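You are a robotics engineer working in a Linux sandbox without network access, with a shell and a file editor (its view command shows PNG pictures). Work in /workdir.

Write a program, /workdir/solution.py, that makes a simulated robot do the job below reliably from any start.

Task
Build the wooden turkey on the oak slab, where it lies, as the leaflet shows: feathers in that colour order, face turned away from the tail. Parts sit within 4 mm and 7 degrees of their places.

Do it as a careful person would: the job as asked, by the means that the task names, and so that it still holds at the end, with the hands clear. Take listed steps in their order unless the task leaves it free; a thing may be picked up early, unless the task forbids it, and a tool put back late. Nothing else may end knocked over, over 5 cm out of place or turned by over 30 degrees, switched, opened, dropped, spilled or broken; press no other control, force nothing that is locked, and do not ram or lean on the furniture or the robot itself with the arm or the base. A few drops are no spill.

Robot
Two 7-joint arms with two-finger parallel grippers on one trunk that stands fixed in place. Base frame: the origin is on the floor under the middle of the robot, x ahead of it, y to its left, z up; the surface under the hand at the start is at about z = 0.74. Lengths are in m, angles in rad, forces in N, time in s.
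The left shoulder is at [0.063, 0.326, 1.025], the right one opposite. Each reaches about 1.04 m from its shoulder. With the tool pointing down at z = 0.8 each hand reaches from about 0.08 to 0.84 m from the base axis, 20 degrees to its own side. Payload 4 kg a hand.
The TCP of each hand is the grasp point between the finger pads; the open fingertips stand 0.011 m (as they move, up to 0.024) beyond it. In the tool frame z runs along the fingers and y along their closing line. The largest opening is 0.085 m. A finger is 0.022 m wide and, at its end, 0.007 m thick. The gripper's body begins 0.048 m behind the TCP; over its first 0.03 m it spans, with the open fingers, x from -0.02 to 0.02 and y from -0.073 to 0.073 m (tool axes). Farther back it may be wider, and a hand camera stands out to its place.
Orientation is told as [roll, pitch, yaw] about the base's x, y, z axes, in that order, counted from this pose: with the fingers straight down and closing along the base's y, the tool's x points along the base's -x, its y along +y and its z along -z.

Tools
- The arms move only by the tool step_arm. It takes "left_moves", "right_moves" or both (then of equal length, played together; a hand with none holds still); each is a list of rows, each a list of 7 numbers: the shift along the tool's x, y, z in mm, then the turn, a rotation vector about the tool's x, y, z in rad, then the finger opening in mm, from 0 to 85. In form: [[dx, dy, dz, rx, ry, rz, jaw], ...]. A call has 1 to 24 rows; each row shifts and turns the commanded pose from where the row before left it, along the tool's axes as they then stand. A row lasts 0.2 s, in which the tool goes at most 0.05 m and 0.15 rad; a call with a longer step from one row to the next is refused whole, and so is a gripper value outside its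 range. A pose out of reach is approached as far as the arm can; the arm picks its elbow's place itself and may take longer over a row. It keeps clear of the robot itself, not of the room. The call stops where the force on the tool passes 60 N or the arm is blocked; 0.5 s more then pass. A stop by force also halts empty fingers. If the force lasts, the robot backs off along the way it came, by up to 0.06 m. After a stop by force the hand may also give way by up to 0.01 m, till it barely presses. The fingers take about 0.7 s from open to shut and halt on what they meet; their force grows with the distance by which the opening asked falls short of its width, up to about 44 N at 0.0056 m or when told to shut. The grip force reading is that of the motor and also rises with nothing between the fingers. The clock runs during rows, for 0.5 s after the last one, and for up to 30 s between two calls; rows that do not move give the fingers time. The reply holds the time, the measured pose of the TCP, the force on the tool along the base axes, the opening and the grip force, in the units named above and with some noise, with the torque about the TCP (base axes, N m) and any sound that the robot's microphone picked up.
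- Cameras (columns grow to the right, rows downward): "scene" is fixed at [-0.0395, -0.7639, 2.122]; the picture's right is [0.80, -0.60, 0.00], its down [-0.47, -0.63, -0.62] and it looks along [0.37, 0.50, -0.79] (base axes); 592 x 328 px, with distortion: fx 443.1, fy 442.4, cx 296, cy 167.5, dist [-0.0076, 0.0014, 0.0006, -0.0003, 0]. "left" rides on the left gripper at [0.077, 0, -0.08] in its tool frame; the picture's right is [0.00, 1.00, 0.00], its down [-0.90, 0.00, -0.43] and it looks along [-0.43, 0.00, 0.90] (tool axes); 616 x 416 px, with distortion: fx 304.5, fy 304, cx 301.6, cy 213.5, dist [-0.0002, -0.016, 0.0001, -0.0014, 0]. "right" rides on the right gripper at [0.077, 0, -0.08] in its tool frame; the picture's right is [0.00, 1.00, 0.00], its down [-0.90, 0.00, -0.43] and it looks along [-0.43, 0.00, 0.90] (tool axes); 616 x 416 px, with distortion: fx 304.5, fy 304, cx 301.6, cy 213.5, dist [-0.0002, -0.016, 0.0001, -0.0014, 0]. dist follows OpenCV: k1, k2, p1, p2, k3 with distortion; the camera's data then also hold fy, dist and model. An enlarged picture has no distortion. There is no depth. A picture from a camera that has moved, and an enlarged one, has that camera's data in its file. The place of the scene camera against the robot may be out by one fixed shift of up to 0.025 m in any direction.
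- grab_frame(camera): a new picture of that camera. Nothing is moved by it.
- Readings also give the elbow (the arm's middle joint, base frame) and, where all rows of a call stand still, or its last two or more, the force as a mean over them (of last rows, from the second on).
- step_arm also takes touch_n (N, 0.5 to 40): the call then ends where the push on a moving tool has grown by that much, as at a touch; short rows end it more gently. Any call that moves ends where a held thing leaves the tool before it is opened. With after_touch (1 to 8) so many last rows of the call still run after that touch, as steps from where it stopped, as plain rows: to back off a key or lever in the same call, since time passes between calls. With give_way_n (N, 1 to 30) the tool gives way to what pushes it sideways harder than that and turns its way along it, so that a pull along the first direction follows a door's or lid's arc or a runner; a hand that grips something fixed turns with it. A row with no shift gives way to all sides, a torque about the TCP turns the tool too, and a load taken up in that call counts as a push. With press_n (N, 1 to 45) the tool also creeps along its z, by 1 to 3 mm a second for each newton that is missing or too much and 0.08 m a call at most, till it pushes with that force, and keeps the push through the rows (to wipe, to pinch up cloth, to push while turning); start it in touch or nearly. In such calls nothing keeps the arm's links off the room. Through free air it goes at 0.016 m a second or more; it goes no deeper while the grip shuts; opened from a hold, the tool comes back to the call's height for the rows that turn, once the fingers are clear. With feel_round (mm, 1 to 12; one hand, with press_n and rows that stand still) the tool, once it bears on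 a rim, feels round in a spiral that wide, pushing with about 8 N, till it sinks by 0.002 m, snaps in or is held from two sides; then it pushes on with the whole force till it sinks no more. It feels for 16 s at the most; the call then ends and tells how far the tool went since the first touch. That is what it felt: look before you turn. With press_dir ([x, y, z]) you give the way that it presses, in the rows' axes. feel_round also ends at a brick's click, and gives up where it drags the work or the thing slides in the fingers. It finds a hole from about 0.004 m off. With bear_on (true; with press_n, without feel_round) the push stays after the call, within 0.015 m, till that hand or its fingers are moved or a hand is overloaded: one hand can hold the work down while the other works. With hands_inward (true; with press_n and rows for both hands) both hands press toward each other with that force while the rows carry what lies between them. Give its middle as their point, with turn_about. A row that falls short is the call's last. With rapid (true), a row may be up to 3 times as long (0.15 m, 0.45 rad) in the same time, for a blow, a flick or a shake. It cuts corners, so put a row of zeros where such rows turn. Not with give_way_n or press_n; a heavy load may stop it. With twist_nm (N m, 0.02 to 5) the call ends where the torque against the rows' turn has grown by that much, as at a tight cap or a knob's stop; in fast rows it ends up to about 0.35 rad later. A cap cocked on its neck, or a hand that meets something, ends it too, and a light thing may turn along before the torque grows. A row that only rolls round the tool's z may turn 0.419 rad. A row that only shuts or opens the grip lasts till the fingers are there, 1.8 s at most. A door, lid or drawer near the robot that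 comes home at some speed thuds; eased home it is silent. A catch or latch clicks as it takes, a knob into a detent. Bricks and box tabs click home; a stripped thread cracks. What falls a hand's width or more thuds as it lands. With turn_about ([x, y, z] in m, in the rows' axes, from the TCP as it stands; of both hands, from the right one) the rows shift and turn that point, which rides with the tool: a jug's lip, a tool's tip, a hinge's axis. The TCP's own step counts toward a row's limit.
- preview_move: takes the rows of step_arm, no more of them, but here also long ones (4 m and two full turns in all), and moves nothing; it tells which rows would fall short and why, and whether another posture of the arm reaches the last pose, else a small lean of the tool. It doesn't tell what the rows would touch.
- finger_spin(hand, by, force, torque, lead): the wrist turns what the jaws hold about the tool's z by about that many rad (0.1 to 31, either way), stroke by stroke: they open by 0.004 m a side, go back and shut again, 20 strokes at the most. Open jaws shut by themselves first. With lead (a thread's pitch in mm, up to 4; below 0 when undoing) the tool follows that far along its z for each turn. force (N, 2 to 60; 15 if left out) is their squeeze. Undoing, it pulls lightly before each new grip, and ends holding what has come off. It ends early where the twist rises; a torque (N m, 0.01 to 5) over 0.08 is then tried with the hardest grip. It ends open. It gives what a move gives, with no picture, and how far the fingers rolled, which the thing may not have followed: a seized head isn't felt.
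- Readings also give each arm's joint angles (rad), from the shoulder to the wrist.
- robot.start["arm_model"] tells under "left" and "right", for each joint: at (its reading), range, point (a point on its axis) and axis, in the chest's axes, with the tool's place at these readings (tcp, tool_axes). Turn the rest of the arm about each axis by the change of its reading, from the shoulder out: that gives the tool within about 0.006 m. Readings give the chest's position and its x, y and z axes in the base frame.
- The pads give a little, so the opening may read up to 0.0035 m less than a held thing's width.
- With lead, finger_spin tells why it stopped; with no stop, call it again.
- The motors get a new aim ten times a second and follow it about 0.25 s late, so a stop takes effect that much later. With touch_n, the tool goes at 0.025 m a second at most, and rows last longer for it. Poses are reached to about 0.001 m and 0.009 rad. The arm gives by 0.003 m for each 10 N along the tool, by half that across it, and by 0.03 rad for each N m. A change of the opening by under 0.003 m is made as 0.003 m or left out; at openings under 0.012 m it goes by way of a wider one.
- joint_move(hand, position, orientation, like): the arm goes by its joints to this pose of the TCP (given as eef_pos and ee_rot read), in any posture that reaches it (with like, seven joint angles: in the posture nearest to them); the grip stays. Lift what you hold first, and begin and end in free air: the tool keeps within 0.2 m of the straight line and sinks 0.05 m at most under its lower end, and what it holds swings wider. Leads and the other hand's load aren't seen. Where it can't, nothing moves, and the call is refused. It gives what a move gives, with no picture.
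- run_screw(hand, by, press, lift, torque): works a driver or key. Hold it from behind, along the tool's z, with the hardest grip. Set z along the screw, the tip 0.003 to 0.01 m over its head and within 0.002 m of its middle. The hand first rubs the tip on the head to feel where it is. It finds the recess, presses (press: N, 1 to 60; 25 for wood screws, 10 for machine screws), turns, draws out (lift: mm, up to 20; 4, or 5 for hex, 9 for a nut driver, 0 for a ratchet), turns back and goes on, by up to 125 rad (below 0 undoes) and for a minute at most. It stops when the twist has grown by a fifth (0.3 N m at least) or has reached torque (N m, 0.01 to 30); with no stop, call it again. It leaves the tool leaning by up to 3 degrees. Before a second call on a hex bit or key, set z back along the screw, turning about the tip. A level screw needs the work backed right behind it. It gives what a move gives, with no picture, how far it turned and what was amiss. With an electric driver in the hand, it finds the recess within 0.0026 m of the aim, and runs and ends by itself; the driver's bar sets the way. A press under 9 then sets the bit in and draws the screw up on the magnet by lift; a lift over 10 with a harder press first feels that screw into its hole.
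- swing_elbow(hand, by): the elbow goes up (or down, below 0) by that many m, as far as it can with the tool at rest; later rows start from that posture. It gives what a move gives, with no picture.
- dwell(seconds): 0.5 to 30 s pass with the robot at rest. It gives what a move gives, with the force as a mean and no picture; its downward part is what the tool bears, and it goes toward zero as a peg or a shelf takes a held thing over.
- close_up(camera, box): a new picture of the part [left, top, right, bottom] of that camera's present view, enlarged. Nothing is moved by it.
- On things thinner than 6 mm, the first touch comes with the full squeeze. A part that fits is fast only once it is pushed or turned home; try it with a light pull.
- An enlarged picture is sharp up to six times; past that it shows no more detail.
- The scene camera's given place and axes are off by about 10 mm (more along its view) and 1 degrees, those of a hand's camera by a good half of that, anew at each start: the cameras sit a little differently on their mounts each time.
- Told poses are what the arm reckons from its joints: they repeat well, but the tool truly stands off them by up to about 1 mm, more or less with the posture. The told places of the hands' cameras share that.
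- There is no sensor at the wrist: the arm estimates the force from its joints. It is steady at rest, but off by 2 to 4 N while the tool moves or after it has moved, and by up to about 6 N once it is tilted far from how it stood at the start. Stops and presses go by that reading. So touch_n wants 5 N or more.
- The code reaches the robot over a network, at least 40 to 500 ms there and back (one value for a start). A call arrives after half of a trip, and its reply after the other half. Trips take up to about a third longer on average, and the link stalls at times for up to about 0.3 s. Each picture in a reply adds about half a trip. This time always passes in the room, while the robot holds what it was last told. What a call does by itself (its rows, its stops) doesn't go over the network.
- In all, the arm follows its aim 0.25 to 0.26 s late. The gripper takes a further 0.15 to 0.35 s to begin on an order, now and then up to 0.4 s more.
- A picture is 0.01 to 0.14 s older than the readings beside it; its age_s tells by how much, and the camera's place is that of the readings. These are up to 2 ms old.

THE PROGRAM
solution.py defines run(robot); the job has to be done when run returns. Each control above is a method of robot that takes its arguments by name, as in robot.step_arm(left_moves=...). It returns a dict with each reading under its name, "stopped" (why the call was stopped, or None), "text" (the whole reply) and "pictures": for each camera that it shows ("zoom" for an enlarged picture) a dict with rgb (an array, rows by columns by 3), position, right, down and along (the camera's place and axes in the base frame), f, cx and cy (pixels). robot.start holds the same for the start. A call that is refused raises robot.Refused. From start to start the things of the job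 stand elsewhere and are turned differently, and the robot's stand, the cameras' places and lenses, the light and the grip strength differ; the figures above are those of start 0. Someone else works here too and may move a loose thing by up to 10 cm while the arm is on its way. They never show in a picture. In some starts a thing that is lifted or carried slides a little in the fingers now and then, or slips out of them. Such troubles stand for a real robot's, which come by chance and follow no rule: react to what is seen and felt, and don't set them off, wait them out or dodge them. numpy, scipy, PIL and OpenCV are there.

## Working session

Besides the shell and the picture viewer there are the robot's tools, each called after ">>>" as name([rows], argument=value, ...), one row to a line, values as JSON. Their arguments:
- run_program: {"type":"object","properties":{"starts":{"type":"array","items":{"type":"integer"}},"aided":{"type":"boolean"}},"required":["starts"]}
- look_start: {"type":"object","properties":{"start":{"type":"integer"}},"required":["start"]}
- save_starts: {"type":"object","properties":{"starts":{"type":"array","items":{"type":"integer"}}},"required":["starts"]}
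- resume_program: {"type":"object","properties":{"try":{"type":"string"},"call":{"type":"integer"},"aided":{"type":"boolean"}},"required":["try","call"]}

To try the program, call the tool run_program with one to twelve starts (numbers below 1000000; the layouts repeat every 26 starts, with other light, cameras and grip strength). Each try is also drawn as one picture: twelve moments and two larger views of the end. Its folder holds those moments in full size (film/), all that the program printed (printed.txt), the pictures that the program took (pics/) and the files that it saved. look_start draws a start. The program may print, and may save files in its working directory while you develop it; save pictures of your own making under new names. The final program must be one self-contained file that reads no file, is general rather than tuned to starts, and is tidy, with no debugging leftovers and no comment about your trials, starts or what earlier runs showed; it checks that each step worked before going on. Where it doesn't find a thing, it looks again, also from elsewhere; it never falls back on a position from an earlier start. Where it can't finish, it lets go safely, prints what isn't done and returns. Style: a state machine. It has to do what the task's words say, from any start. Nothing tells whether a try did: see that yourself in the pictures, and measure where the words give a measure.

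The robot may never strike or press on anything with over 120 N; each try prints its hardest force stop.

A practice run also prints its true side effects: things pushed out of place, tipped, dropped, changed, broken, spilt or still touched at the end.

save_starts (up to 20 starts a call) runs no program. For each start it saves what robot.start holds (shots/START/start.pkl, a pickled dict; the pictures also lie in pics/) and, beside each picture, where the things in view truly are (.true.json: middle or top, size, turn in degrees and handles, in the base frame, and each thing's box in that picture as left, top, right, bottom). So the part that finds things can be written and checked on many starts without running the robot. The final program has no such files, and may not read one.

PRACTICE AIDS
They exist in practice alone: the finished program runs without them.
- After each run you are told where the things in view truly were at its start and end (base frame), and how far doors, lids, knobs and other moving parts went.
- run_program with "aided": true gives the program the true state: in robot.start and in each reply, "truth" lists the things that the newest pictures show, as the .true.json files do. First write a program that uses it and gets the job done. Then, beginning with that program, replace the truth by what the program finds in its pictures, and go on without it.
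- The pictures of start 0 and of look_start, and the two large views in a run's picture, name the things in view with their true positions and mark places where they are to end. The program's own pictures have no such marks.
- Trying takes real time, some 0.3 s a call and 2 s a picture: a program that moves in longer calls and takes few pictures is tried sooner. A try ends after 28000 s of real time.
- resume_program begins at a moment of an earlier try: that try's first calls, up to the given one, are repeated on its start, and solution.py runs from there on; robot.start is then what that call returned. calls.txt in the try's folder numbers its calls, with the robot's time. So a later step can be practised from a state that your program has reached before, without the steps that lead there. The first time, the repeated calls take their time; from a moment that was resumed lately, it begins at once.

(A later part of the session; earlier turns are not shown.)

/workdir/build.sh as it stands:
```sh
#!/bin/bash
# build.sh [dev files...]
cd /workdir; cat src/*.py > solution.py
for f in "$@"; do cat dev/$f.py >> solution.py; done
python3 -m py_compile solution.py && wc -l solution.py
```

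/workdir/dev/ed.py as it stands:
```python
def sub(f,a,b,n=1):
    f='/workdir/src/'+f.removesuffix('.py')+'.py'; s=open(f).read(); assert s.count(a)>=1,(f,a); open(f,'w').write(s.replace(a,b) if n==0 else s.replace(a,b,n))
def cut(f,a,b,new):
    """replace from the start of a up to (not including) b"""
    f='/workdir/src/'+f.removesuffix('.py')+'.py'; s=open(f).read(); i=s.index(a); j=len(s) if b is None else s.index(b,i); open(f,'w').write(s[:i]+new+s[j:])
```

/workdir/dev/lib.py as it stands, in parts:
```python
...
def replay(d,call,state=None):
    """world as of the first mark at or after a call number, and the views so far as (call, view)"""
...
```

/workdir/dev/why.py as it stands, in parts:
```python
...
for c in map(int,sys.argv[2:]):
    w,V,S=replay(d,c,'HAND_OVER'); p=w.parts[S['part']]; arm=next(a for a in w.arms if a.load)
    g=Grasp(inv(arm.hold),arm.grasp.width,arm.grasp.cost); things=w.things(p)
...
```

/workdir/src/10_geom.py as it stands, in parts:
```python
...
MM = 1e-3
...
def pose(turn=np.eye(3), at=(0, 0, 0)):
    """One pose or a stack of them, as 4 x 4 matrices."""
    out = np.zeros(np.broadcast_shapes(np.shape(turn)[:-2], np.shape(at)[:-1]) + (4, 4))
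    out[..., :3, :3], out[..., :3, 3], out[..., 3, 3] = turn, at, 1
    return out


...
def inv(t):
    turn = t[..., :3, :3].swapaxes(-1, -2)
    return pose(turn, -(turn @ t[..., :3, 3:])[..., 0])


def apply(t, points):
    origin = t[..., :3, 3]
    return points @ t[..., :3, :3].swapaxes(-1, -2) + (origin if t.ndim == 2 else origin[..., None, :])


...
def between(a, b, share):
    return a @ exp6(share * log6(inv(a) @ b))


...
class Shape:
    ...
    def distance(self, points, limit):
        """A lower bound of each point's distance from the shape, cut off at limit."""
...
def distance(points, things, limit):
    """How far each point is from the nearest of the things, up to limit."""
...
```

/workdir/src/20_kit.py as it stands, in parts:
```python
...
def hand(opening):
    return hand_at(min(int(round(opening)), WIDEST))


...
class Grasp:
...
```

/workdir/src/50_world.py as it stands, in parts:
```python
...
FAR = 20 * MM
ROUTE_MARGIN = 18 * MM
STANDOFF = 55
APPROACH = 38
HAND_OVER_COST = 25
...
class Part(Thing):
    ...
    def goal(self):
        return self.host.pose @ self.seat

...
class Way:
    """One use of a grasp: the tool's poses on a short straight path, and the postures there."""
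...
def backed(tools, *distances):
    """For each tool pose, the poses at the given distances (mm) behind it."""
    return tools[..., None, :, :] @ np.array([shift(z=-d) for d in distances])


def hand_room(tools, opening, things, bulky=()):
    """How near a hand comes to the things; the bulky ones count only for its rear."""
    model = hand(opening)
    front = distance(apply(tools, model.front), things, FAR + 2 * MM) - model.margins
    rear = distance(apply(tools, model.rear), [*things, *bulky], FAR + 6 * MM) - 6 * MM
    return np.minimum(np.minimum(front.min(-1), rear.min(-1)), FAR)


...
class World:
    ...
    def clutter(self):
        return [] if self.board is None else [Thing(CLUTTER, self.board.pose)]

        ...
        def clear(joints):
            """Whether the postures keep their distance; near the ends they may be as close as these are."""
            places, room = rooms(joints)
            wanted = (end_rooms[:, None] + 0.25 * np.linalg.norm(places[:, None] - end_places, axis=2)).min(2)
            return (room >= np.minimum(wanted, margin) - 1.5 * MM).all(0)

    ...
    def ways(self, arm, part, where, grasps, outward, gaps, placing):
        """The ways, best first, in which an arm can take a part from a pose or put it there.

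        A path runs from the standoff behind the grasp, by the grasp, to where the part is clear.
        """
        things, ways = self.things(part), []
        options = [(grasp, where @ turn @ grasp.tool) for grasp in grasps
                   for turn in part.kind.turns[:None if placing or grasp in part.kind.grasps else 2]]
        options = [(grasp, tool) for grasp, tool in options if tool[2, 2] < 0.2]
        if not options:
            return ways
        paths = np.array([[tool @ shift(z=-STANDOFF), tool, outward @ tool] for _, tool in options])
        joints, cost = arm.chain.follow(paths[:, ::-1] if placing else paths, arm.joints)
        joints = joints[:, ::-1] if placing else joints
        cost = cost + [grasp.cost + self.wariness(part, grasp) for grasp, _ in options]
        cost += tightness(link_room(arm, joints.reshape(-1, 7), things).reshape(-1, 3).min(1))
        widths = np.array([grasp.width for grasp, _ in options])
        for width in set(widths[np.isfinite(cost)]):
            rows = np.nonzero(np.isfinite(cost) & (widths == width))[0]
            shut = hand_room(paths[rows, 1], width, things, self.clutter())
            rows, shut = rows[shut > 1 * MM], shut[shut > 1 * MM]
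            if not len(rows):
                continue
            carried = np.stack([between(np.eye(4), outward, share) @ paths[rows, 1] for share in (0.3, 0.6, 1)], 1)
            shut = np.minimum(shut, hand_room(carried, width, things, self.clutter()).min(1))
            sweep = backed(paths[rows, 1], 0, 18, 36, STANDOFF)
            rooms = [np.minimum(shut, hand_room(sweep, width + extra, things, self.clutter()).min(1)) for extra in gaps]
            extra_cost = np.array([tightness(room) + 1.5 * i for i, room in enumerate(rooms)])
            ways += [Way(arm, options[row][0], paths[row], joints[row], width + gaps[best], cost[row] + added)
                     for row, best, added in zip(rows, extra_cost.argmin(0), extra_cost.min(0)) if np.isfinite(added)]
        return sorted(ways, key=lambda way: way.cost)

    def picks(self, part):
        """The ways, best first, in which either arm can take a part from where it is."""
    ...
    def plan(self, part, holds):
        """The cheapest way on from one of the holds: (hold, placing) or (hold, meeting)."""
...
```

```bash
cd /workdir && cp -r src src_024 && cd dev && python3 - <<'E'
from ed import *
sub('50_world','''        widths = np.array([grasp.width for grasp, _ in options])
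        for width in set(widths[np.isfinite(cost)]):
            rows = np.nonzero(np.isfinite(cost) & (widths == width))[0]
            shut = hand_room(paths[rows, 1], width, things, self.clutter())
            rows, shut = rows[shut > 1 * MM], shut[shut > 1 * MM]
            if not len(rows):
                continue
            carried = np.stack([between(np.eye(4), outward, share) @ paths[rows, 1] for share in (0.3, 0.6, 1)], 1)
            shut = np.minimum(shut, hand_room(carried, width, things, self.clutter()).min(1))
            sweep = backed(paths[rows, 1], 0, 18, 36, STANDOFF)
            rooms = [np.minimum(shut, hand_room(sweep, width + extra, things, self.clutter()).min(1)) for extra in gaps]
''','''        widths = np.array([grasp.width for grasp, _ in options])
        slack = HOLD_SLACK * np.array([arm.load is part and grasp not in part.kind.grasps for grasp, _ in options])

        def least_room(rows, tools, opening):
            return hand_room(tools, opening, things, self.clutter()).min(1) + slack[rows]

        for width in set(widths[np.isfinite(cost)]):
            rows = np.nonzero(np.isfinite(cost) & (widths == width))[0]
            shut = least_room(rows, paths[rows, 1:2], width)
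            rows, shut = rows[shut > 1 * MM], shut[shut > 1 * MM]
            if not len(rows):
                continue
            carried = np.stack([between(np.eye(4), outward, share) @ paths[rows, 1] for share in (0.3, 0.6, 1)], 1)
            shut = np.minimum(shut, least_room(rows, carried, width))
            sweep = backed(paths[rows, 1], 0, 18, 36, STANDOFF)
            rooms = [np.minimum(shut, least_room(rows, sweep, width + extra)) for extra in gaps]
''')
sub('50_world','''ROUTE_MARGIN = 18 * MM
''','''ROUTE_MARGIN = 18 * MM
HOLD_SLACK = 1.2 * MM
''')
sub('50_world','''        A path runs from the standoff behind the grasp, by the grasp, to where the part is clear.
''','''        A path runs from the standoff behind the grasp, by the grasp, to where the part is clear. A hold that has
        already been taken and measured needs less room to spare than one that is only planned.
''')
E
cat > why2.py <<'E'
from lib import *
d=sys.argv[1]
for c in map(int,sys.argv[2:]):
    w,V,S=replay(d,c,'HAND_OVER'); p=w.parts[S['part']]; arm=next(a for a in w.arms if a.load)
    g=Grasp(inv(arm.hold),arm.grasp.width,arm.grasp.cost)
    way=w.plan(p,[Way(arm,g,arm.pose[None],arm.joints[None],0,0)])[1]
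    print(c,arm.side,g.width,type(way).__name__,getattr(way,'cost',None))
    things=w.things(p)
    for turn in p.kind.turns[:1]:
        tool=p.goal@turn@g.tool
        m=hand(g.width)
        for t in things:
            f=distance(apply(tool,m.front),[t],FAR); r=distance(apply(tool,m.rear),[t],FAR)
            if min(f.min(),r.min())<10*MM: print('   ',getattr(t,'name','?'),'front',f.min()/MM,m.front[f.argmin()]/MM,'rear',r.min()/MM,m.rear[r.argmin()]/MM)
E
cd .. && ./build.sh log trace && cd dev && ../py why2.py 024_start117 354 378 401
```

```text
2453 solution.py
354 right 84 Way 8.795443101375387
    green feather front 20.0 [-11.   -48.5  -26.03] rear 7.32525408132845 [ -56.  -17. -122.]
    yellow feather front 20.0 [-11.   -48.5  -26.03] rear 9.695142858390795 [ -56.    -8.5 -122. ]
378 right 84 Way 9.71754751800718
    yellow feather front 20.0 [-11.   -48.5  -26.03] rear 6.384374276084084 [-56. -17. -83.]
    green feather front 20.0 [-11.   -48.5  -26.03] rear 7.409571944153706 [ -56.   17. -122.]
401 right 84 Way 9.278686337947242
    yellow feather front 20.0 [-11.   -48.5  -26.03] rear 7.426334871965975 [-56. -17. -83.]
    green feather front 20.0 [-11.   -48.5  -26.03] rear 7.187615413331796 [ -56.   17. -122.]
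    yellow feather front 20.0 [-11.   -48.5  -26.03] rear 9.749639595862838 [-56.    17.   -96.93]
```

```bash
cd /workdir && ls runs | tail -30; ls runs/024_start116 | head -20; ls dev
```

```text
021_start60
021_start61
021_start62
021_start63
021_start64
022_start104
022_start105
022_start106
022_start107
022_start108
022_start109
022_start110
022_start111
022_start112
022_start113
022_start114
022_start115
023_start105
024_start116
024_start117
024_start118
024_start119
024_start120
024_start121
024_start122
024_start123
024_start124
024_start125
024_start126
024_start127
calls.txt
film
film.png
log.pkl
pics
printed.txt
solution.py
trace.txt
P.pkl
base0.py
bias.py
blk.py
bodyside.py
c.py
calib.py
calib2.py
calib3.py
col.py
core.py
cover.py
data1.py
drop.py
ed.py
exp1.py
f2.py
f3.py
fake.py
fit1.py
fit2.py
fitd.py
holdtest.py
hov.py
jd.py
lib.py
log.py
look1.py
look2.py
look3.py
mkcases.py
mkrestore.py
mount8.pkl
nopick.py
opt.py
pickview.py
q.py
rect.py
ref.py
reltest.py
restore.py
rt.py
rt2.py
see.py
show.py
sim.py
slides.py
slidetest.py
st.sh
stop1.py
stuck.py
stuck2.py
stuck3.py
stuck4.py
t.sh
takes.py
trace.py
tries.py
why.py
why2.py
```

```bash
cd /workdir && ./build.sh && awk 'length>120' solution.py | wc -l && python3 -m pyflakes solution.py 2>/dev/null | head; grep -n -i "open(\|pickle\|truth\|trial\b\|start [0-9]" solution.py | head; sed -n 1,25p solution.py
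```

```text
2374 solution.py
0
"""Builds the wooden turkey on its oak slab with two arms.

Every part has a model of convex solids whose edges are fitted to the pictures. A planner chooses
arm and grasp, and passes a part from hand to hand where one grasp cannot both lift and seat it.
At each joint the free hand's camera watches while the tenon is lined up with its hole.
"""
from collections import Counter
from contextlib import suppress
from dataclasses import dataclass
from enum import Enum, auto
from functools import cached_property, lru_cache
from itertools import chain, product

import cv2
import numpy as np
from scipy.linalg import block_diag
from scipy.optimize import linear_sum_assignment
from scipy.sparse.csgraph import dijkstra
from scipy.spatial import ConvexHull
from scipy.spatial.transform import Rotation

# ---------------------------------------------------------------- geometry

MM = 1e-3
DEG = np.pi / 180
```

>>> run_program(starts=[128,129,130,131,132,133,134,135,136,137,138,139])

```text
start 128: the program ran to its end; ended at 1094 s after 574 calls; force stops 0; side effects: none; picture: runs/025_start128/film.png
truly, at the start (base frame, m): tail holder middle [0.75, -0.185, 0.807], turned -90.0 degrees; red feather middle [0.533, 0.365, 0.804], turned -90.0 degrees; orange feather middle [0.653, 0.245, 0.804], turned -90.0 degrees; yellow feather middle [0.533, 0.305, 0.804], turned -90.0 degrees; green feather middle [0.653, 0.365, 0.804], turned -90.0 degrees; yellow feather middle [0.653, 0.425, 0.804], turned -90.0 degrees; orange feather middle [0.533, 0.245, 0.804], turned -90.0 degrees; red feather middle [0.653, 0.305, 0.804], turned -90.0 degrees; turkey body middle [0.577, -0.26, 0.796], turned -85.0 degrees; turkey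 wing middle [0.645, -0.16, 0.789], turned -90.0 degrees; turkey wing middle [0.645, -0.225, 0.789], turned -90.0 degrees; turkey head middle [0.685, -0.093, 0.758], turned 130.0 degrees; turkey hat middle [0.764, 0.159, 0.762], turned 155.0 degrees; wooden pumpkin middle [0.726, 0.071, 0.768], turned 121.0 degrees; oak slab middle [0.59, 0.075, 0.771], turned -90.0 degrees; turkey board middle [0.635, 0.075, 0.753], turned -90.0 degrees
truly, at the end (base frame, m): tail holder middle [0.63, 0.075, 0.821], turned -90.0 degrees; red feather middle [0.632, -0.009, 0.866], turned 90.0 degrees; orange feather middle [0.629, 0.138, 0.892], turned -90.0 degrees; yellow feather middle [0.631, 0.04, 0.91], turned -90.0 degrees; green feather middle [0.631, 0.075, 0.916], turned -90.0 degrees; yellow feather middle [0.631, 0.11, 0.91], turned -90.0 degrees; orange feather middle [0.631, 0.012, 0.892], turned -90.0 degrees; red feather middle [0.629, 0.159, 0.866], turned -90.0 degrees; turkey body middle [0.568, 0.075, 0.811], turned 90.0 degrees; turkey wing middle [0.568, 0.133, 0.842], turned -90.0 degrees; turkey wing middle [0.567, 0.016, 0.842], turned -90.0 degrees; turkey head middle [0.561, 0.075, 0.882], turned -90.0 degrees; turkey hat middle [0.567, 0.075, 0.927], turned 158.0 degrees; wooden pumpkin middle [0.562, 0.001, 0.8], turned 105.0 degrees
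pick: the pumpkin is not where it was

start 129: the program ran to its end; ended at 1051 s after 552 calls; force stops 0; side effects: none; picture: runs/025_start129/film.png
truly, at the start (base frame, m): tail holder middle [0.75, -0.185, 0.807], turned -90.0 degrees; red feather middle [0.533, 0.365, 0.804], turned -90.0 degrees; orange feather middle [0.653, 0.245, 0.804], turned -90.0 degrees; yellow feather middle [0.533, 0.305, 0.804], turned -90.0 degrees; green feather middle [0.653, 0.365, 0.804], turned -90.0 degrees; yellow feather middle [0.653, 0.425, 0.804], turned -90.0 degrees; orange feather middle [0.533, 0.245, 0.804], turned -90.0 degrees; red feather middle [0.653, 0.305, 0.804], turned -90.0 degrees; turkey body middle [0.58, -0.263, 0.796], turned 79.0 degrees; turkey wing middle [0.645, -0.16, 0.789], turned -90.0 degrees; turkey wing middle [0.645, -0.225, 0.789], turned -90.0 degrees; turkey head middle [0.714, -0.081, 0.758], turned -93.0 degrees; turkey hat middle [0.716, 0.08, 0.762], turned -118.0 degrees; wooden pumpkin middle [0.771, 0.016, 0.768], turned -173.0 degrees; oak slab middle [0.59, 0.075, 0.771], turned -90.0 degrees; turkey board middle [0.635, 0.075, 0.753], turned -90.0 degrees
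truly, at the end (base frame, m): tail holder middle [0.631, 0.075, 0.821], turned -90.0 degrees; red feather middle [0.632, -0.01, 0.866], turned 90.0 degrees; orange feather middle [0.631, 0.138, 0.892], turned -90.0 degrees; yellow feather middle [0.63, 0.04, 0.91], turned -90.0 degrees; green feather middle [0.63, 0.075, 0.916], turned -90.0 degrees; yellow feather middle [0.63, 0.109, 0.91], turned -90.0 degrees; orange feather middle [0.63, 0.011, 0.892], turned -90.0 degrees; red feather middle [0.631, 0.159, 0.866], turned -90.0 degrees; turkey body middle [0.568, 0.075, 0.811], turned -90.0 degrees; turkey wing middle [0.568, 0.133, 0.842], turned -90.0 degrees; turkey wing middle [0.568, 0.016, 0.842], turned -90.0 degrees; turkey head middle [0.562, 0.075, 0.882], turned -90.0 degrees; turkey hat middle [0.568, 0.075, 0.927], turned -132.0 degrees; wooden pumpkin middle [0.563, 0.001, 0.8], turned -171.0 degrees

start 130: the program ran to its end; ended at 1009 s after 567 calls; force stops 0; side effects: none; picture: runs/025_start130/film.png
truly, at the start (base frame, m): tail holder middle [0.75, -0.235, 0.807], turned -90.0 degrees; red feather middle [0.533, 0.315, 0.804], turned -90.0 degrees; orange feather middle [0.653, 0.195, 0.804], turned -90.0 degrees; yellow feather middle [0.533, 0.255, 0.804], turned -90.0 degrees; green feather middle [0.653, 0.315, 0.804], turned -90.0 degrees; yellow feather middle [0.653, 0.375, 0.804], turned -90.0 degrees; orange feather middle [0.533, 0.195, 0.804], turned -90.0 degrees; red feather middle [0.653, 0.255, 0.804], turned -90.0 degrees; turkey body middle [0.576, -0.275, 0.777], turned -173.0 degrees; turkey wing middle [0.645, -0.21, 0.789], turned -90.0 degrees; turkey wing middle [0.645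, -0.275, 0.789], turned -90.0 degrees; turkey head middle [0.653, -0.142, 0.758], turned 87.0 degrees; turkey hat middle [0.766, 0.073, 0.762], turned 152.0 degrees; wooden pumpkin middle [0.73, -0.085, 0.768], turned 104.0 degrees; oak slab middle [0.59, 0.025, 0.771], turned -90.0 degrees; turkey board middle [0.635, 0.025, 0.753], turned -90.0 degrees
truly, at the end (base frame, m): tail holder middle [0.63, 0.025, 0.821], turned -90.0 degrees; red feather middle [0.63, -0.06, 0.866], turned 90.0 degrees; orange feather middle [0.63, 0.088, 0.892], turned -90.0 degrees; yellow feather middle [0.63, -0.01, 0.91], turned -90.0 degrees; green feather middle [0.63, 0.025, 0.916], turned -90.0 degrees; yellow feather middle [0.63, 0.059, 0.91], turned -90.0 degrees; orange feather middle [0.63, -0.039, 0.892], turned -90.0 degrees; red feather middle [0.63, 0.109, 0.866], turned -90.0 degrees; turkey body middle [0.568, 0.025, 0.811], turned -90.0 degrees; turkey wing middle [0.568, 0.084, 0.842], turned -90.0 degrees; turkey wing middle [0.568, -0.034, 0.842], turned -90.0 degrees; turkey head middle [0.562, 0.025, 0.882], turned -89.0 degrees; turkey hat middle [0.568, 0.025, 0.927], turned 151.0 degrees; wooden pumpkin middle [0.562, -0.049, 0.8], turned 109.0 degrees

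start 131: the program ran to its end; ended at 1013 s after 577 calls; force stops 0; side effects: none; picture: runs/025_start131/film.png
truly, at the start (base frame, m): tail holder middle [0.75, -0.335, 0.807], turned -90.0 degrees; red feather middle [0.533, 0.215, 0.804], turned -90.0 degrees; orange feather middle [0.653, 0.095, 0.804], turned -90.0 degrees; yellow feather middle [0.533, 0.155, 0.804], turned -90.0 degrees; green feather middle [0.653, 0.215, 0.804], turned -90.0 degrees; yellow feather middle [0.653, 0.275, 0.804], turned -90.0 degrees; orange feather middle [0.533, 0.095, 0.804], turned -90.0 degrees; red feather middle [0.653, 0.155, 0.804], turned -90.0 degrees; turkey body middle [0.649, -0.506, 0.788], turned -7.0 degrees; turkey wing middle [0.645, -0.31, 0.789], turned -90.0 degrees; turkey wing middle [0.645, -0.375, 0.789], turned -90.0 degrees; turkey head middle [0.572, -0.344, 0.759], turned 92.0 degrees; turkey hat middle [0.736, -0.042, 0.762], turned -105.0 degrees; wooden pumpkin middle [0.732, -0.158, 0.768], turned 17.0 degrees; oak slab middle [0.59, -0.075, 0.771], turned -90.0 degrees; turkey board middle [0.635, -0.075, 0.753], turned -90.0 degrees
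truly, at the end (base frame, m): tail holder middle [0.63, -0.075, 0.821], turned -90.0 degrees; red feather middle [0.63, -0.159, 0.866], turned -90.0 degrees; orange feather middle [0.632, -0.012, 0.892], turned -90.0 degrees; yellow feather middle [0.63, -0.11, 0.91], turned -90.0 degrees; green feather middle [0.63, -0.075, 0.916], turned -90.0 degrees; yellow feather middle [0.631, -0.04, 0.91], turned -90.0 degrees; orange feather middle [0.63, -0.139, 0.892], turned -90.0 degrees; red feather middle [0.632, 0.009, 0.866], turned -90.0 degrees; turkey body middle [0.568, -0.075, 0.811], turned 90.0 degrees; turkey wing middle [0.568, -0.017, 0.842], turned -90.0 degrees; turkey wing middle [0.568, -0.134, 0.842], turned -90.0 degrees; turkey head middle [0.562, -0.076, 0.882], turned -90.0 degrees; turkey hat middle [0.568, -0.075, 0.927], turned -125.0 degrees; wooden pumpkin middle [0.562, -0.148, 0.8], turned 15.0 degrees

start 132: the program ran to its end; ended at 1289 s after 617 calls; force stops 0; side effects: none; picture: runs/025_start132/film.png
truly, at the start (base frame, m): tail holder middle [0.8, -0.135, 0.807], turned -90.0 degrees; red feather middle [0.583, 0.415, 0.804], turned -90.0 degrees; orange feather middle [0.703, 0.295, 0.804], turned -90.0 degrees; yellow feather middle [0.583, 0.355, 0.804], turned -90.0 degrees; green feather middle [0.703, 0.415, 0.804], turned -90.0 degrees; yellow feather middle [0.703, 0.475, 0.804], turned -90.0 degrees; orange feather middle [0.583, 0.295, 0.804], turned -90.0 degrees; red feather middle [0.703, 0.355, 0.804], turned -90.0 degrees; turkey body middle [0.655, -0.095, 0.796], turned 85.0 degrees; turkey wing middle [0.695, -0.11, 0.789], turned -90.0 degrees; turkey wing middle [0.695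, -0.175, 0.789], turned -90.0 degrees; turkey head middle [0.73, -0.096, 0.759], turned 6.0 degrees; turkey hat middle [0.778, 0.212, 0.762], turned -112.0 degrees; wooden pumpkin middle [0.801, 0.108, 0.768], turned 57.0 degrees; oak slab middle [0.64, 0.125, 0.771], turned -90.0 degrees; turkey board middle [0.685, 0.125, 0.753], turned -90.0 degrees
truly, at the end (base frame, m): tail holder middle [0.68, 0.125, 0.821], turned -90.0 degrees; red feather middle [0.681, 0.041, 0.866], turned -90.0 degrees; orange feather middle [0.68, 0.189, 0.892], turned -90.0 degrees; yellow feather middle [0.678, 0.091, 0.91], turned -90.0 degrees; green feather middle [0.682, 0.126, 0.916], turned -90.0 degrees; yellow feather middle [0.68, 0.16, 0.91], turned -90.0 degrees; orange feather middle [0.68, 0.062, 0.892], turned -90.0 degrees; red feather middle [0.68, 0.21, 0.866], turned -90.0 degrees; turkey body middle [0.618, 0.125, 0.811], turned 92.0 degrees; turkey wing middle [0.615, 0.184, 0.842], turned -89.0 degrees; turkey wing middle [0.62, 0.067, 0.842], turned -88.0 degrees; turkey head middle [0.612, 0.125, 0.882], turned -89.0 degrees; turkey hat middle [0.618, 0.125, 0.927], turned -103.0 degrees; wooden pumpkin middle [0.612, 0.052, 0.8], turned 56.0 degrees
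carry: the red feather slipped out of the right hand

start 133: the program ran to its end; ended at 1191 s after 633 calls; force stops 0; side effects: none; picture: runs/025_start133/film.png
truly, at the start (base frame, m): tail holder middle [0.75, -0.285, 0.807], turned -90.0 degrees; red feather middle [0.533, 0.265, 0.804], turned -90.0 degrees; orange feather middle [0.653, 0.145, 0.804], turned -90.0 degrees; yellow feather middle [0.533, 0.205, 0.804], turned -90.0 degrees; green feather middle [0.653, 0.265, 0.804], turned -90.0 degrees; yellow feather middle [0.653, 0.325, 0.804], turned -90.0 degrees; orange feather middle [0.533, 0.145, 0.804], turned -90.0 degrees; red feather middle [0.653, 0.205, 0.804], turned -90.0 degrees; turkey body middle [0.694, -0.23, 0.796], turned -85.0 degrees; turkey wing middle [0.645, -0.26, 0.789], turned -90.0 degrees; turkey wing middle [0.645, -0.325, 0.789], turned -90.0 degrees; turkey head middle [0.587, -0.278, 0.758], turned -26.0 degrees; turkey hat middle [0.776, -0.006, 0.762], turned 73.0 degrees; wooden pumpkin middle [0.768, -0.075, 0.768], turned -17.0 degrees; oak slab middle [0.59, -0.025, 0.771], turned -90.0 degrees; turkey board middle [0.635, -0.025, 0.753], turned -90.0 degrees
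truly, at the end (base frame, m): tail holder middle [0.63, -0.025, 0.821], turned -90.0 degrees; red feather middle [0.63, -0.109, 0.866], turned -90.0 degrees; orange feather middle [0.63, 0.038, 0.892], turned -90.0 degrees; yellow feather middle [0.63, -0.06, 0.91], turned -90.0 degrees; green feather middle [0.63, -0.025, 0.916], turned -90.0 degrees; yellow feather middle [0.63, 0.01, 0.91], turned -90.0 degrees; orange feather middle [0.63, -0.088, 0.892], turned -90.0 degrees; red feather middle [0.63, 0.059, 0.866], turned -90.0 degrees; turkey body middle [0.568, -0.025, 0.811], turned -90.0 degrees; turkey wing middle [0.568, 0.034, 0.842], turned -90.0 degrees; turkey wing middle [0.569, -0.084, 0.842], turned -90.0 degrees; turkey head middle [0.562, -0.025, 0.882], turned -90.0 degrees; turkey hat middle [0.568, -0.024, 0.927], turned 54.0 degrees; wooden pumpkin middle [0.563, -0.099, 0.8], turned -5.0 degrees
pick: the body slipped out of the right hand
carry: the right arm refused a move: it found no way there; nothing moved

start 134: the program ran to its end; ended at 1049 s after 574 calls; force stops 0; side effects: none; picture: runs/025_start134/film.png
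truly, at the start (base frame, m): tail holder middle [0.75, -0.135, 0.807], turned -90.0 degrees; red feather middle [0.533, 0.415, 0.804], turned -90.0 degrees; orange feather middle [0.653, 0.295, 0.804], turned -90.0 degrees; yellow feather middle [0.533, 0.355, 0.804], turned -90.0 degrees; green feather middle [0.653, 0.415, 0.804], turned -90.0 degrees; yellow feather middle [0.653, 0.475, 0.804], turned -90.0 degrees; orange feather middle [0.533, 0.295, 0.804], turned -90.0 degrees; red feather middle [0.653, 0.355, 0.804], turned -90.0 degrees; turkey body middle [0.582, -0.099, 0.796], turned 51.0 degrees; turkey wing middle [0.645, -0.11, 0.789], turned -90.0 degrees; turkey wing middle [0.645, -0.175, 0.789], turned -90.0 degrees; turkey head middle [0.795, -0.048, 0.757], turned -98.0 degrees; turkey hat middle [0.741, 0.231, 0.762], turned -61.0 degrees; wooden pumpkin middle [0.728, 0.117, 0.768], turned 129.0 degrees; oak slab middle [0.59, 0.125, 0.771], turned -90.0 degrees; turkey board middle [0.635, 0.125, 0.753], turned -90.0 degrees
truly, at the end (base frame, m): tail holder middle [0.63, 0.124, 0.821], turned -90.0 degrees; red feather middle [0.631, 0.04, 0.866], turned -90.0 degrees; orange feather middle [0.63, 0.188, 0.892], turned -90.0 degrees; yellow feather middle [0.63, 0.09, 0.91], turned -90.0 degrees; green feather middle [0.632, 0.124, 0.916], turned -90.0 degrees; yellow feather middle [0.63, 0.159, 0.91], turned -90.0 degrees; orange feather middle [0.631, 0.061, 0.892], turned 90.0 degrees; red feather middle [0.629, 0.209, 0.866], turned -90.0 degrees; turkey body middle [0.568, 0.124, 0.811], turned -91.0 degrees; turkey wing middle [0.569, 0.183, 0.842], turned -91.0 degrees; turkey wing middle [0.567, 0.066, 0.842], turned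 -91.0 degrees; turkey head middle [0.56, 0.125, 0.882], turned -91.0 degrees; turkey hat middle [0.565, 0.124, 0.927], turned -85.0 degrees; wooden pumpkin middle [0.562, 0.051, 0.8], turned 109.0 degrees; oak slab middle [0.59, 0.125, 0.771], turned -90.0 degrees

start 135: the program ran to its end; ended at 994 s after 560 calls; force stops 0; side effects: none; picture: runs/025_start135/film.png
truly, at the start (base frame, m): tail holder middle [0.75, -0.235, 0.807], turned -90.0 degrees; red feather middle [0.533, 0.315, 0.804], turned -90.0 degrees; orange feather middle [0.653, 0.195, 0.804], turned -90.0 degrees; yellow feather middle [0.533, 0.255, 0.804], turned -90.0 degrees; green feather middle [0.653, 0.315, 0.804], turned -90.0 degrees; yellow feather middle [0.653, 0.375, 0.804], turned -90.0 degrees; orange feather middle [0.533, 0.195, 0.804], turned -90.0 degrees; red feather middle [0.653, 0.255, 0.804], turned -90.0 degrees; turkey body middle [0.363, -0.134, 0.788], turned -97.0 degrees; turkey wing middle [0.645, -0.21, 0.789], turned -90.0 degrees; turkey wing middle [0.645, -0.275, 0.789], turned -90.0 degrees; turkey head middle [0.689, -0.183, 0.762], turned 108.0 degrees; turkey hat middle [0.737, 0.131, 0.762], turned 81.0 degrees; wooden pumpkin middle [0.737, -0.024, 0.768], turned 29.0 degrees; oak slab middle [0.59, 0.025, 0.771], turned -90.0 degrees; turkey board middle [0.635, 0.025, 0.753], turned -90.0 degrees
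truly, at the end (base frame, m): tail holder middle [0.63, 0.024, 0.821], turned -90.0 degrees; red feather middle [0.631, -0.06, 0.866], turned 90.0 degrees; orange feather middle [0.63, 0.088, 0.892], turned -90.0 degrees; yellow feather middle [0.63, -0.01, 0.91], turned -90.0 degrees; green feather middle [0.63, 0.025, 0.916], turned -89.0 degrees; yellow feather middle [0.63, 0.059, 0.91], turned -90.0 degrees; orange feather middle [0.63, -0.039, 0.892], turned -90.0 degrees; red feather middle [0.63, 0.109, 0.866], turned -90.0 degrees; turkey body middle [0.568, 0.025, 0.811], turned -90.0 degrees; turkey wing middle [0.567, 0.083, 0.842], turned -90.0 degrees; turkey wing middle [0.568, -0.034, 0.842], turned -90.0 degrees; turkey head middle [0.561, 0.025, 0.882], turned -90.0 degrees; turkey hat middle [0.568, 0.024, 0.927], turned 65.0 degrees; wooden pumpkin middle [0.562, -0.049, 0.8], turned 9.0 degrees

start 136: the program ran to its end; ended at 1337 s after 867 calls; force stops 0; side effects: none; picture: runs/025_start136/film.png
truly, at the start (base frame, m): tail holder middle [0.8, -0.135, 0.807], turned -90.0 degrees; red feather middle [0.583, 0.415, 0.804], turned -90.0 degrees; orange feather middle [0.703, 0.295, 0.804], turned -90.0 degrees; yellow feather middle [0.583, 0.355, 0.804], turned -90.0 degrees; green feather middle [0.703, 0.415, 0.804], turned -90.0 degrees; yellow feather middle [0.703, 0.475, 0.804], turned -90.0 degrees; orange feather middle [0.583, 0.295, 0.804], turned -90.0 degrees; red feather middle [0.703, 0.355, 0.804], turned -90.0 degrees; turkey body middle [0.452, -0.042, 0.758], turned 106.0 degrees; turkey wing middle [0.695, -0.11, 0.789], turned -90.0 degrees; turkey wing middle [0.695, -0.175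, 0.789], turned -90.0 degrees; turkey head middle [0.649, -0.162, 0.758], turned 163.0 degrees; turkey hat middle [0.763, 0.151, 0.762], turned -169.0 degrees; wooden pumpkin middle [0.769, 0.043, 0.768], turned -13.0 degrees; oak slab middle [0.64, 0.125, 0.771], turned -90.0 degrees; turkey board middle [0.685, 0.125, 0.753], turned -90.0 degrees
truly, at the end (base frame, m): tail holder middle [0.68, 0.126, 0.821], turned -90.0 degrees; red feather middle [0.678, 0.041, 0.866], turned -90.0 degrees; orange feather middle [0.68, 0.189, 0.892], turned -90.0 degrees; yellow feather middle [0.68, 0.091, 0.91], turned -90.0 degrees; green feather middle [0.68, 0.126, 0.916], turned -90.0 degrees; yellow feather middle [0.68, 0.16, 0.91], turned -90.0 degrees; orange feather middle [0.68, 0.062, 0.892], turned 90.0 degrees; red feather middle [0.679, 0.21, 0.866], turned -90.0 degrees; turkey body middle [0.618, 0.126, 0.811], turned -90.0 degrees; turkey wing middle [0.618, 0.185, 0.842], turned -90.0 degrees; turkey wing middle [0.618, 0.067, 0.842], turned -90.0 degrees; turkey head middle [0.61, 0.126, 0.882], turned -90.0 degrees; turkey hat middle [0.615, 0.126, 0.927], turned -165.0 degrees; wooden pumpkin middle [0.613, 0.052, 0.8], turned -29.0 degrees
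insert: the orange feather does not go in
insert: the orange feather does not go in
pick: the fingers shut to 0.0 mm on the head

start 137: the program ran to its end; ended at 1121 s after 566 calls; force stops 0; side effects: none; picture: runs/025_start137/film.png
truly, at the start (base frame, m): tail holder middle [0.75, -0.285, 0.807], turned -90.0 degrees; red feather middle [0.533, 0.265, 0.804], turned -90.0 degrees; orange feather middle [0.653, 0.145, 0.804], turned -90.0 degrees; yellow feather middle [0.533, 0.205, 0.804], turned -90.0 degrees; green feather middle [0.653, 0.265, 0.804], turned -90.0 degrees; yellow feather middle [0.653, 0.325, 0.804], turned -90.0 degrees; orange feather middle [0.533, 0.145, 0.804], turned -90.0 degrees; red feather middle [0.653, 0.205, 0.804], turned -90.0 degrees; turkey body middle [0.569, -0.323, 0.778], turned 7.0 degrees; turkey wing middle [0.645, -0.26, 0.789], turned -90.0 degrees; turkey wing middle [0.645, -0.325, 0.789], turned -90.0 degrees; turkey head middle [0.605, -0.464, 0.75], turned 92.0 degrees; turkey hat middle [0.755, 0.052, 0.762], turned 89.0 degrees; wooden pumpkin middle [0.74, -0.085, 0.768], turned -90.0 degrees; oak slab middle [0.59, -0.025, 0.771], turned -90.0 degrees; turkey board middle [0.635, -0.025, 0.753], turned -90.0 degrees
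truly, at the end (base frame, m): tail holder middle [0.63, -0.025, 0.821], turned -90.0 degrees; red feather middle [0.63, -0.11, 0.866], turned 90.0 degrees; orange feather middle [0.63, 0.038, 0.892], turned -90.0 degrees; yellow feather middle [0.63, -0.06, 0.91], turned -90.0 degrees; green feather middle [0.63, -0.026, 0.916], turned -90.0 degrees; yellow feather middle [0.63, 0.009, 0.91], turned -90.0 degrees; orange feather middle [0.629, -0.089, 0.892], turned -90.0 degrees; red feather middle [0.63, 0.059, 0.866], turned -90.0 degrees; turkey body middle [0.568, -0.025, 0.811], turned 90.0 degrees; turkey wing middle [0.568, 0.033, 0.842], turned -90.0 degrees; turkey wing middle [0.567, -0.084, 0.842], turned -90.0 degrees; turkey head middle [0.562, -0.026, 0.882], turned -91.0 degrees; turkey hat middle [0.568, -0.025, 0.927], turned 70.0 degrees; wooden pumpkin middle [0.562, -0.099, 0.8], turned -98.0 degrees

start 138: the program ran to its end; ended at 989 s after 540 calls; force stops 0; side effects: none; picture: runs/025_start138/film.png
truly, at the start (base frame, m): tail holder middle [0.75, -0.285, 0.807], turned -90.0 degrees; red feather middle [0.533, 0.265, 0.804], turned -90.0 degrees; orange feather middle [0.653, 0.145, 0.804], turned -90.0 degrees; yellow feather middle [0.533, 0.205, 0.804], turned -90.0 degrees; green feather middle [0.653, 0.265, 0.804], turned -90.0 degrees; yellow feather middle [0.653, 0.325, 0.804], turned -90.0 degrees; orange feather middle [0.533, 0.145, 0.804], turned -90.0 degrees; red feather middle [0.653, 0.205, 0.804], turned -90.0 degrees; turkey body middle [0.553, -0.421, 0.788], turned 32.0 degrees; turkey wing middle [0.645, -0.26, 0.789], turned -90.0 degrees; turkey wing middle [0.645,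 -0.325, 0.789], turned -90.0 degrees; turkey head middle [0.635, -0.199, 0.758], turned 25.0 degrees; turkey hat middle [0.714, 0.001, 0.762], turned 175.0 degrees; wooden pumpkin middle [0.748, -0.065, 0.768], turned 10.0 degrees; oak slab middle [0.59, -0.025, 0.771], turned -90.0 degrees; turkey board middle [0.635, -0.025, 0.753], turned -90.0 degrees
truly, at the end (base frame, m): tail holder middle [0.63, -0.024, 0.821], turned -90.0 degrees; red feather middle [0.63, -0.109, 0.866], turned -90.0 degrees; orange feather middle [0.63, 0.039, 0.892], turned -90.0 degrees; yellow feather middle [0.632, -0.059, 0.91], turned -90.0 degrees; green feather middle [0.63, -0.024, 0.916], turned -90.0 degrees; yellow feather middle [0.628, 0.01, 0.91], turned -90.0 degrees; orange feather middle [0.63, -0.088, 0.892], turned -90.0 degrees; red feather middle [0.63, 0.06, 0.866], turned -90.0 degrees; turkey body middle [0.568, -0.025, 0.811], turned 90.0 degrees; turkey wing middle [0.568, 0.034, 0.842], turned -90.0 degrees; turkey wing middle [0.568, -0.084, 0.842], turned -90.0 degrees; turkey head middle [0.562, -0.025, 0.882], turned -90.0 degrees; turkey hat middle [0.569, -0.026, 0.927], turned 147.0 degrees; wooden pumpkin middle [0.563, -0.099, 0.8], turned -4.0 degrees

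start 139: the program ran to its end; ended at 1094 s after 576 calls; force stops 0; side effects: none; picture: runs/025_start139/film.png
truly, at the start (base frame, m): tail holder middle [0.75, -0.235, 0.807], turned -90.0 degrees; red feather middle [0.533, 0.315, 0.804], turned -90.0 degrees; orange feather middle [0.653, 0.195, 0.804], turned -90.0 degrees; yellow feather middle [0.533, 0.255, 0.804], turned -90.0 degrees; green feather middle [0.653, 0.315, 0.804], turned -90.0 degrees; yellow feather middle [0.653, 0.375, 0.804], turned -90.0 degrees; orange feather middle [0.533, 0.195, 0.804], turned -90.0 degrees; red feather middle [0.653, 0.255, 0.804], turned -90.0 degrees; turkey body middle [0.352, -0.171, 0.788], turned 106.0 degrees; turkey wing middle [0.645, -0.21, 0.789], turned -90.0 degrees; turkey wing middle [0.645, -0.275, 0.789], turned -90.0 degrees; turkey head middle [0.698, -0.366, 0.757], turned -177.0 degrees; turkey hat middle [0.773, 0.028, 0.762], turned -8.0 degrees; wooden pumpkin middle [0.715, 0.015, 0.768], turned -174.0 degrees; oak slab middle [0.59, 0.025, 0.771], turned -90.0 degrees; turkey board middle [0.635, 0.025, 0.753], turned -90.0 degrees
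truly, at the end (base frame, m): tail holder middle [0.63, 0.025, 0.821], turned -90.0 degrees; red feather middle [0.63, -0.059, 0.866], turned 90.0 degrees; orange feather middle [0.63, 0.088, 0.892], turned -90.0 degrees; yellow feather middle [0.63, -0.01, 0.91], turned -90.0 degrees; green feather middle [0.63, 0.025, 0.916], turned -90.0 degrees; yellow feather middle [0.63, 0.06, 0.91], turned -90.0 degrees; orange feather middle [0.63, -0.039, 0.892], turned -90.0 degrees; red feather middle [0.63, 0.109, 0.866], turned -90.0 degrees; turkey body middle [0.568, 0.025, 0.811], turned 90.0 degrees; turkey wing middle [0.568, 0.083, 0.842], turned -90.0 degrees; turkey wing middle [0.567, -0.034, 0.842], turned -90.0 degrees; turkey head middle [0.562, 0.025, 0.882], turned -91.0 degrees; turkey hat middle [0.568, 0.025, 0.927], turned -38.0 degrees; wooden pumpkin middle [0.562, -0.049, 0.8], turned 162.0 degrees
```

View /workdir/runs/025_start136/film.png

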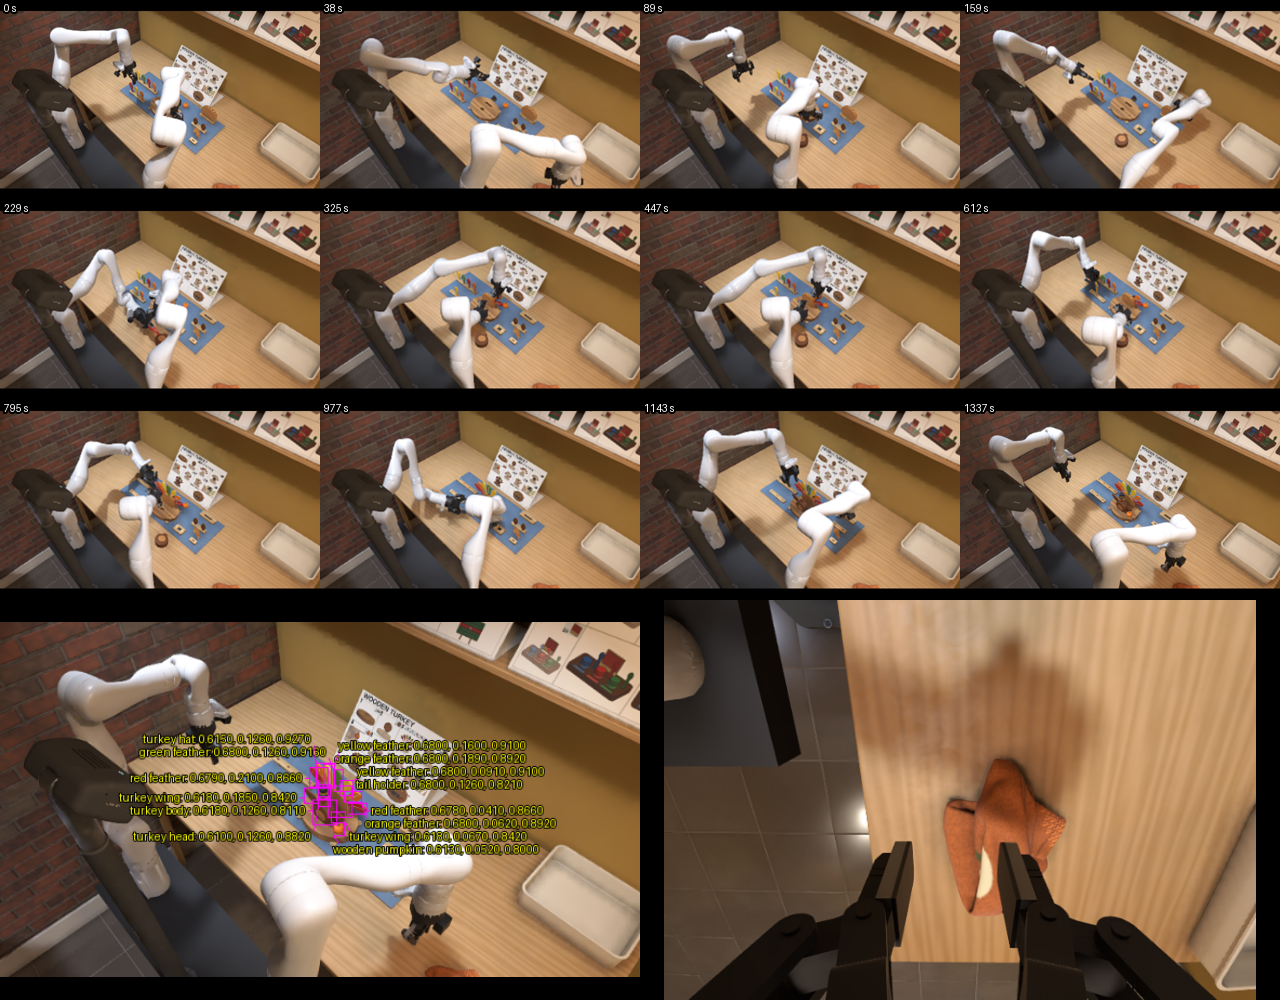

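```bash
cd /workdir && cp solution.py plain_025.py && cp -r src src_025 && ls runs/025_start136 runs/025_start136/film; ls runs/025_start136/pics | wc -l; cat dev/c.py; cat dev/log.py dev/trace.py; sed -n 100,130p runs/025_start136/calls.txt | cut -c1-220
```

```text
runs/025_start136:
calls.txt
film
film.png
pics
printed.txt
solution.py

runs/025_start136/film:
00_0s.png
01_38s.png
02_89s.png
03_159s.png
04_229s.png
05_325s.png
06_447s.png
07_612s.png
08_795s.png
09_977s.png
10_1143s.png
11_1337s.png
614
from lib import *
d,a,b=sys.argv[1],int(sys.argv[2]),int(sys.argv[3]); L=[x for x in read_log(d) if x[0]!='mark']
for k in range(a,b+1):
    n,kw,r=L[k]
    if n in('close_up','grab_frame') or 'refused' in r: print(k,n,r.get('refused','')); continue
    s='left' if 'left_moves' in kw or kw.get('hand')=='left' else 'right'
    print(k,n,s,len(kw.get(s+'_moves') or []),np.array(r[s+'_eef_pos'])*1000,'F',r[s+'_force'],'open',round(r[s+'_opening']*1000,1),'grip',r[s+'_grip_force'],r['stopped'],[l for l in r['text'].split('\n') if 'sound' in l or 'heard' in l])


# ---- dev only
import pickle as _pk, time as _time
np.set_printoptions(precision=2,suppress=True,linewidth=170)
def tw(T): d=log6(T); return np.r_[d[:3]/MM,d[3:]/DEG]
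def _pack(r):
    r=dict(r)
    if r.get('pictures'): r['pictures']={k:dict(p,rgb=cv2.imencode('.jpg',np.asarray(p['rgb']),[1,97,cv2.IMWRITE_JPEG_SAMPLING_FACTOR,cv2.IMWRITE_JPEG_SAMPLING_FACTOR_444])[1]) for k,p in r['pictures'].items()}
    return r
class Logged:
    def __init__(s,robot):
        s._r=robot; s.start=globals().get('START0') or robot.start; s.Refused=robot.Refused; s.f=open('log.pkl','wb'); s.n=0; s.t=robot.start.get('time_s',0); s.truth={}; s.put(('start',{},_pack(s.start))); s.see(robot.start)
    def put(s,x): _pk.dump(x,s.f); s.f.flush()
    def see(s,r):
        for t in r.get('truth') or []: s.truth[t['name']]=t
    def __getattr__(s,name):
        def call(**kw):
            s.n+=1
            try: r=getattr(s._r,name)(**kw)
            except s.Refused as e:
                s.put((name,kw,{'refused':str(e)})); print('  refused',name,str(e)[:150]); raise
            s.t=r.get('time_s',s.t); s.see(r); s.put((name,kw,_pack(r))); return r
        return call


# ---- dev only: tracing
import traceback as _tb
STOP_AT=globals().get('STOP_AT'); VERB=globals().get('VERB',1)
_out=open('trace.txt','w')
def say(*a): print(*a,file=_out,flush=True)
def _state(b):
    w=b.world
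    return dict(board=w.board and w.board.pose,slab=w.slab and w.slab.pose,leaflet=w.leaflet and w.leaflet.pose,parts=[(p.name,p.colour,p.pose,p.known,p.seated) for p in w.parts],
      part=w.parts.index(b.part) if b.part else None,arms=[(a.mount.pose,a.blue,a.load and w.parts.index(a.load),a.hold,a.grasp and (a.grasp.tool,a.grasp.width,a.grasp.cost),a.jaw,a.aim) for a in w.arms])
def _wrap(cls,name,before=None,after=None):
    f=getattr(cls,name)
    def g(s,*a,**k):
        if before: before(s,*a,**k)
        r=f(s,*a,**k)
        if after: after(s,r,*a,**k)
        return r
    setattr(cls,name,g)
def _gd(g): return f'w{g.width} c{g.cost:.1f} at{g.tool[:3,3]/MM} z{g.tool[:3,2]}'
def run(robot):
    R=Logged(robot); b=Builder(R); w=b.world; t0=_time.time(); seen=Counter()
    if globals().get('RESTORE'): RESTORE(b); Builder.survey=lambda s:State[FIRST]
    def mark(*a): R.put(('mark',a,_state(b)))
    for st in State:
        if st is State.DONE: continue
        def before(s,st=st):
            say(f'[{R.n}|{R.t:.0f}s] {st.name} {s.part and s.part.name}'); mark(st.name); seen[st.name]+=1
            if STOP_AT and STOP_AT(s,st): raise KeyboardInterrupt
        _wrap(Builder,st.name.lower(),before)
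    _wrap(Builder,'examine',lambda s,p,c,*a:mark('examine',p.name,c),lambda s,r,p,c,*a:say('   examine',p.name,c/MM,p.known,p.pose[2,:3]))
    _id=identify
    def ident(*a): r=_id(*a); say('     identify',round(r[1],2)); return r
    globals()['identify']=ident
    _wrap(Builder,'take',lambda s,way,tool:say('   take',way.arm.side,_gd(way.grasp),'dir',tool[:3,2],'corr',tw(inv(way.path[1])@tool),'open',way.opening),lambda s,r,way,tool:say('     opening',round(way.arm.opening,1),'F',way.arm.force,'err',tw(inv(tool)@way.arm.pose)))
    def bh(s,arm,*a,**k): s._h=arm.hold; mark('see_hold',arm.side)
    _wrap(Builder,'see_hold',bh,lambda s,r,arm,views,*a,**k:say('   hold',r,round(support(views,arm.load,w.seen(),0.6)[0],2),'moved(tool axes)',tw(arm.hold@inv(s._h))))
    def aj(s,r,arm): say(f'   joint[{R.n}]',np.array(r),'tip',s.tip_error(),'rot',tw(inv(s.part.goal)@s.part.pose)[3:],'part',tw(inv(s.part.kind.alike(s._p,s.part.pose))@s.part.pose),'host',tw(inv(s._o)@s.part.host.pose)[:3]); mark('joint',arm.side,[t.pose for t in s.rig.told.values()])
    def bj(s,arm): s._p,s._o=s.part.pose,s.part.host.pose
    _wrap(Builder,'see_joint',bj,aj)
    def ap(s,r,arm,mm,*a,**k): say(f'   push {mm:.1f}',r,'tip',s.tip_error(),'F',(arm.force-s._f)@s.part.goal[:3,:3])
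    def bp(s,arm,mm,*a,**k):
        if s.tip_error()[2]>0: s._f=arm.force; say('   before push: tip',s.tip_error())
    _wrap(Builder,'push',bp,ap)
    _wrap(Builder,'carry',None,lambda s,r:say('   place',s.way.arm.side,'dir',s.way.path[1][:3,2],'watch',unit(s.part.pose[:3,3]-s.way.arm.other.camera[:3,3])))
    _wrap(Rig,'park',lambda s,a,*k,**kk:say('   park',a.side))
    def tb(s,st,e):
        say('  TROUBLE',st.name,e if isinstance(e,Trouble) else _tb.format_exc())
        if sum(s.troubles.values())>=globals().get("MAXT",10): raise KeyboardInterrupt
    _wrap(Builder,'troubled',tb)
    try: EXPERIMENT(b,R,mark) if 'EXPERIMENT' in globals() else b.run()
    except KeyboardInterrupt: pass
    except Exception: say(_tb.format_exc()); print(_tb.format_exc()[-400:])
    mark('end')
    print('seated',sum(p.seated for p in w.parts),'sim',round(R.t),'calls',R.n,'wall',round(_time.time()-t0),'cpu',round(_time.process_time()))
100 195.5 s close_up
101 201.4 s step_arm
102 206.9 s step_arm
103 207.0 s close_up
104 208.2 s step_arm
105 210.4 s step_arm
106 211.7 s step_arm
107 213.1 s step_arm
108 214.7 s step_arm
109 214.8 s close_up
110 222.2 s step_arm
111 223.4 s step_arm
112 228.8 s step_arm
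113 229.0 s close_up
114 229.2 s close_up
115 230.4 s step_arm
116 232.6 s step_arm
117 233.8 s step_arm
118 235.7 s step_arm
119 236.9 s step_arm
120 238.8 s step_arm
121 238.9 s close_up
122 244.6 s step_arm
123 251.0 s step_arm
124 252.4 s step_arm
125 255.3 s step_arm
126 255.5 s close_up
127 255.7 s close_up
128 260.6 s step_arm
129 262.2 s step_arm
130 262.3 s close_up
```

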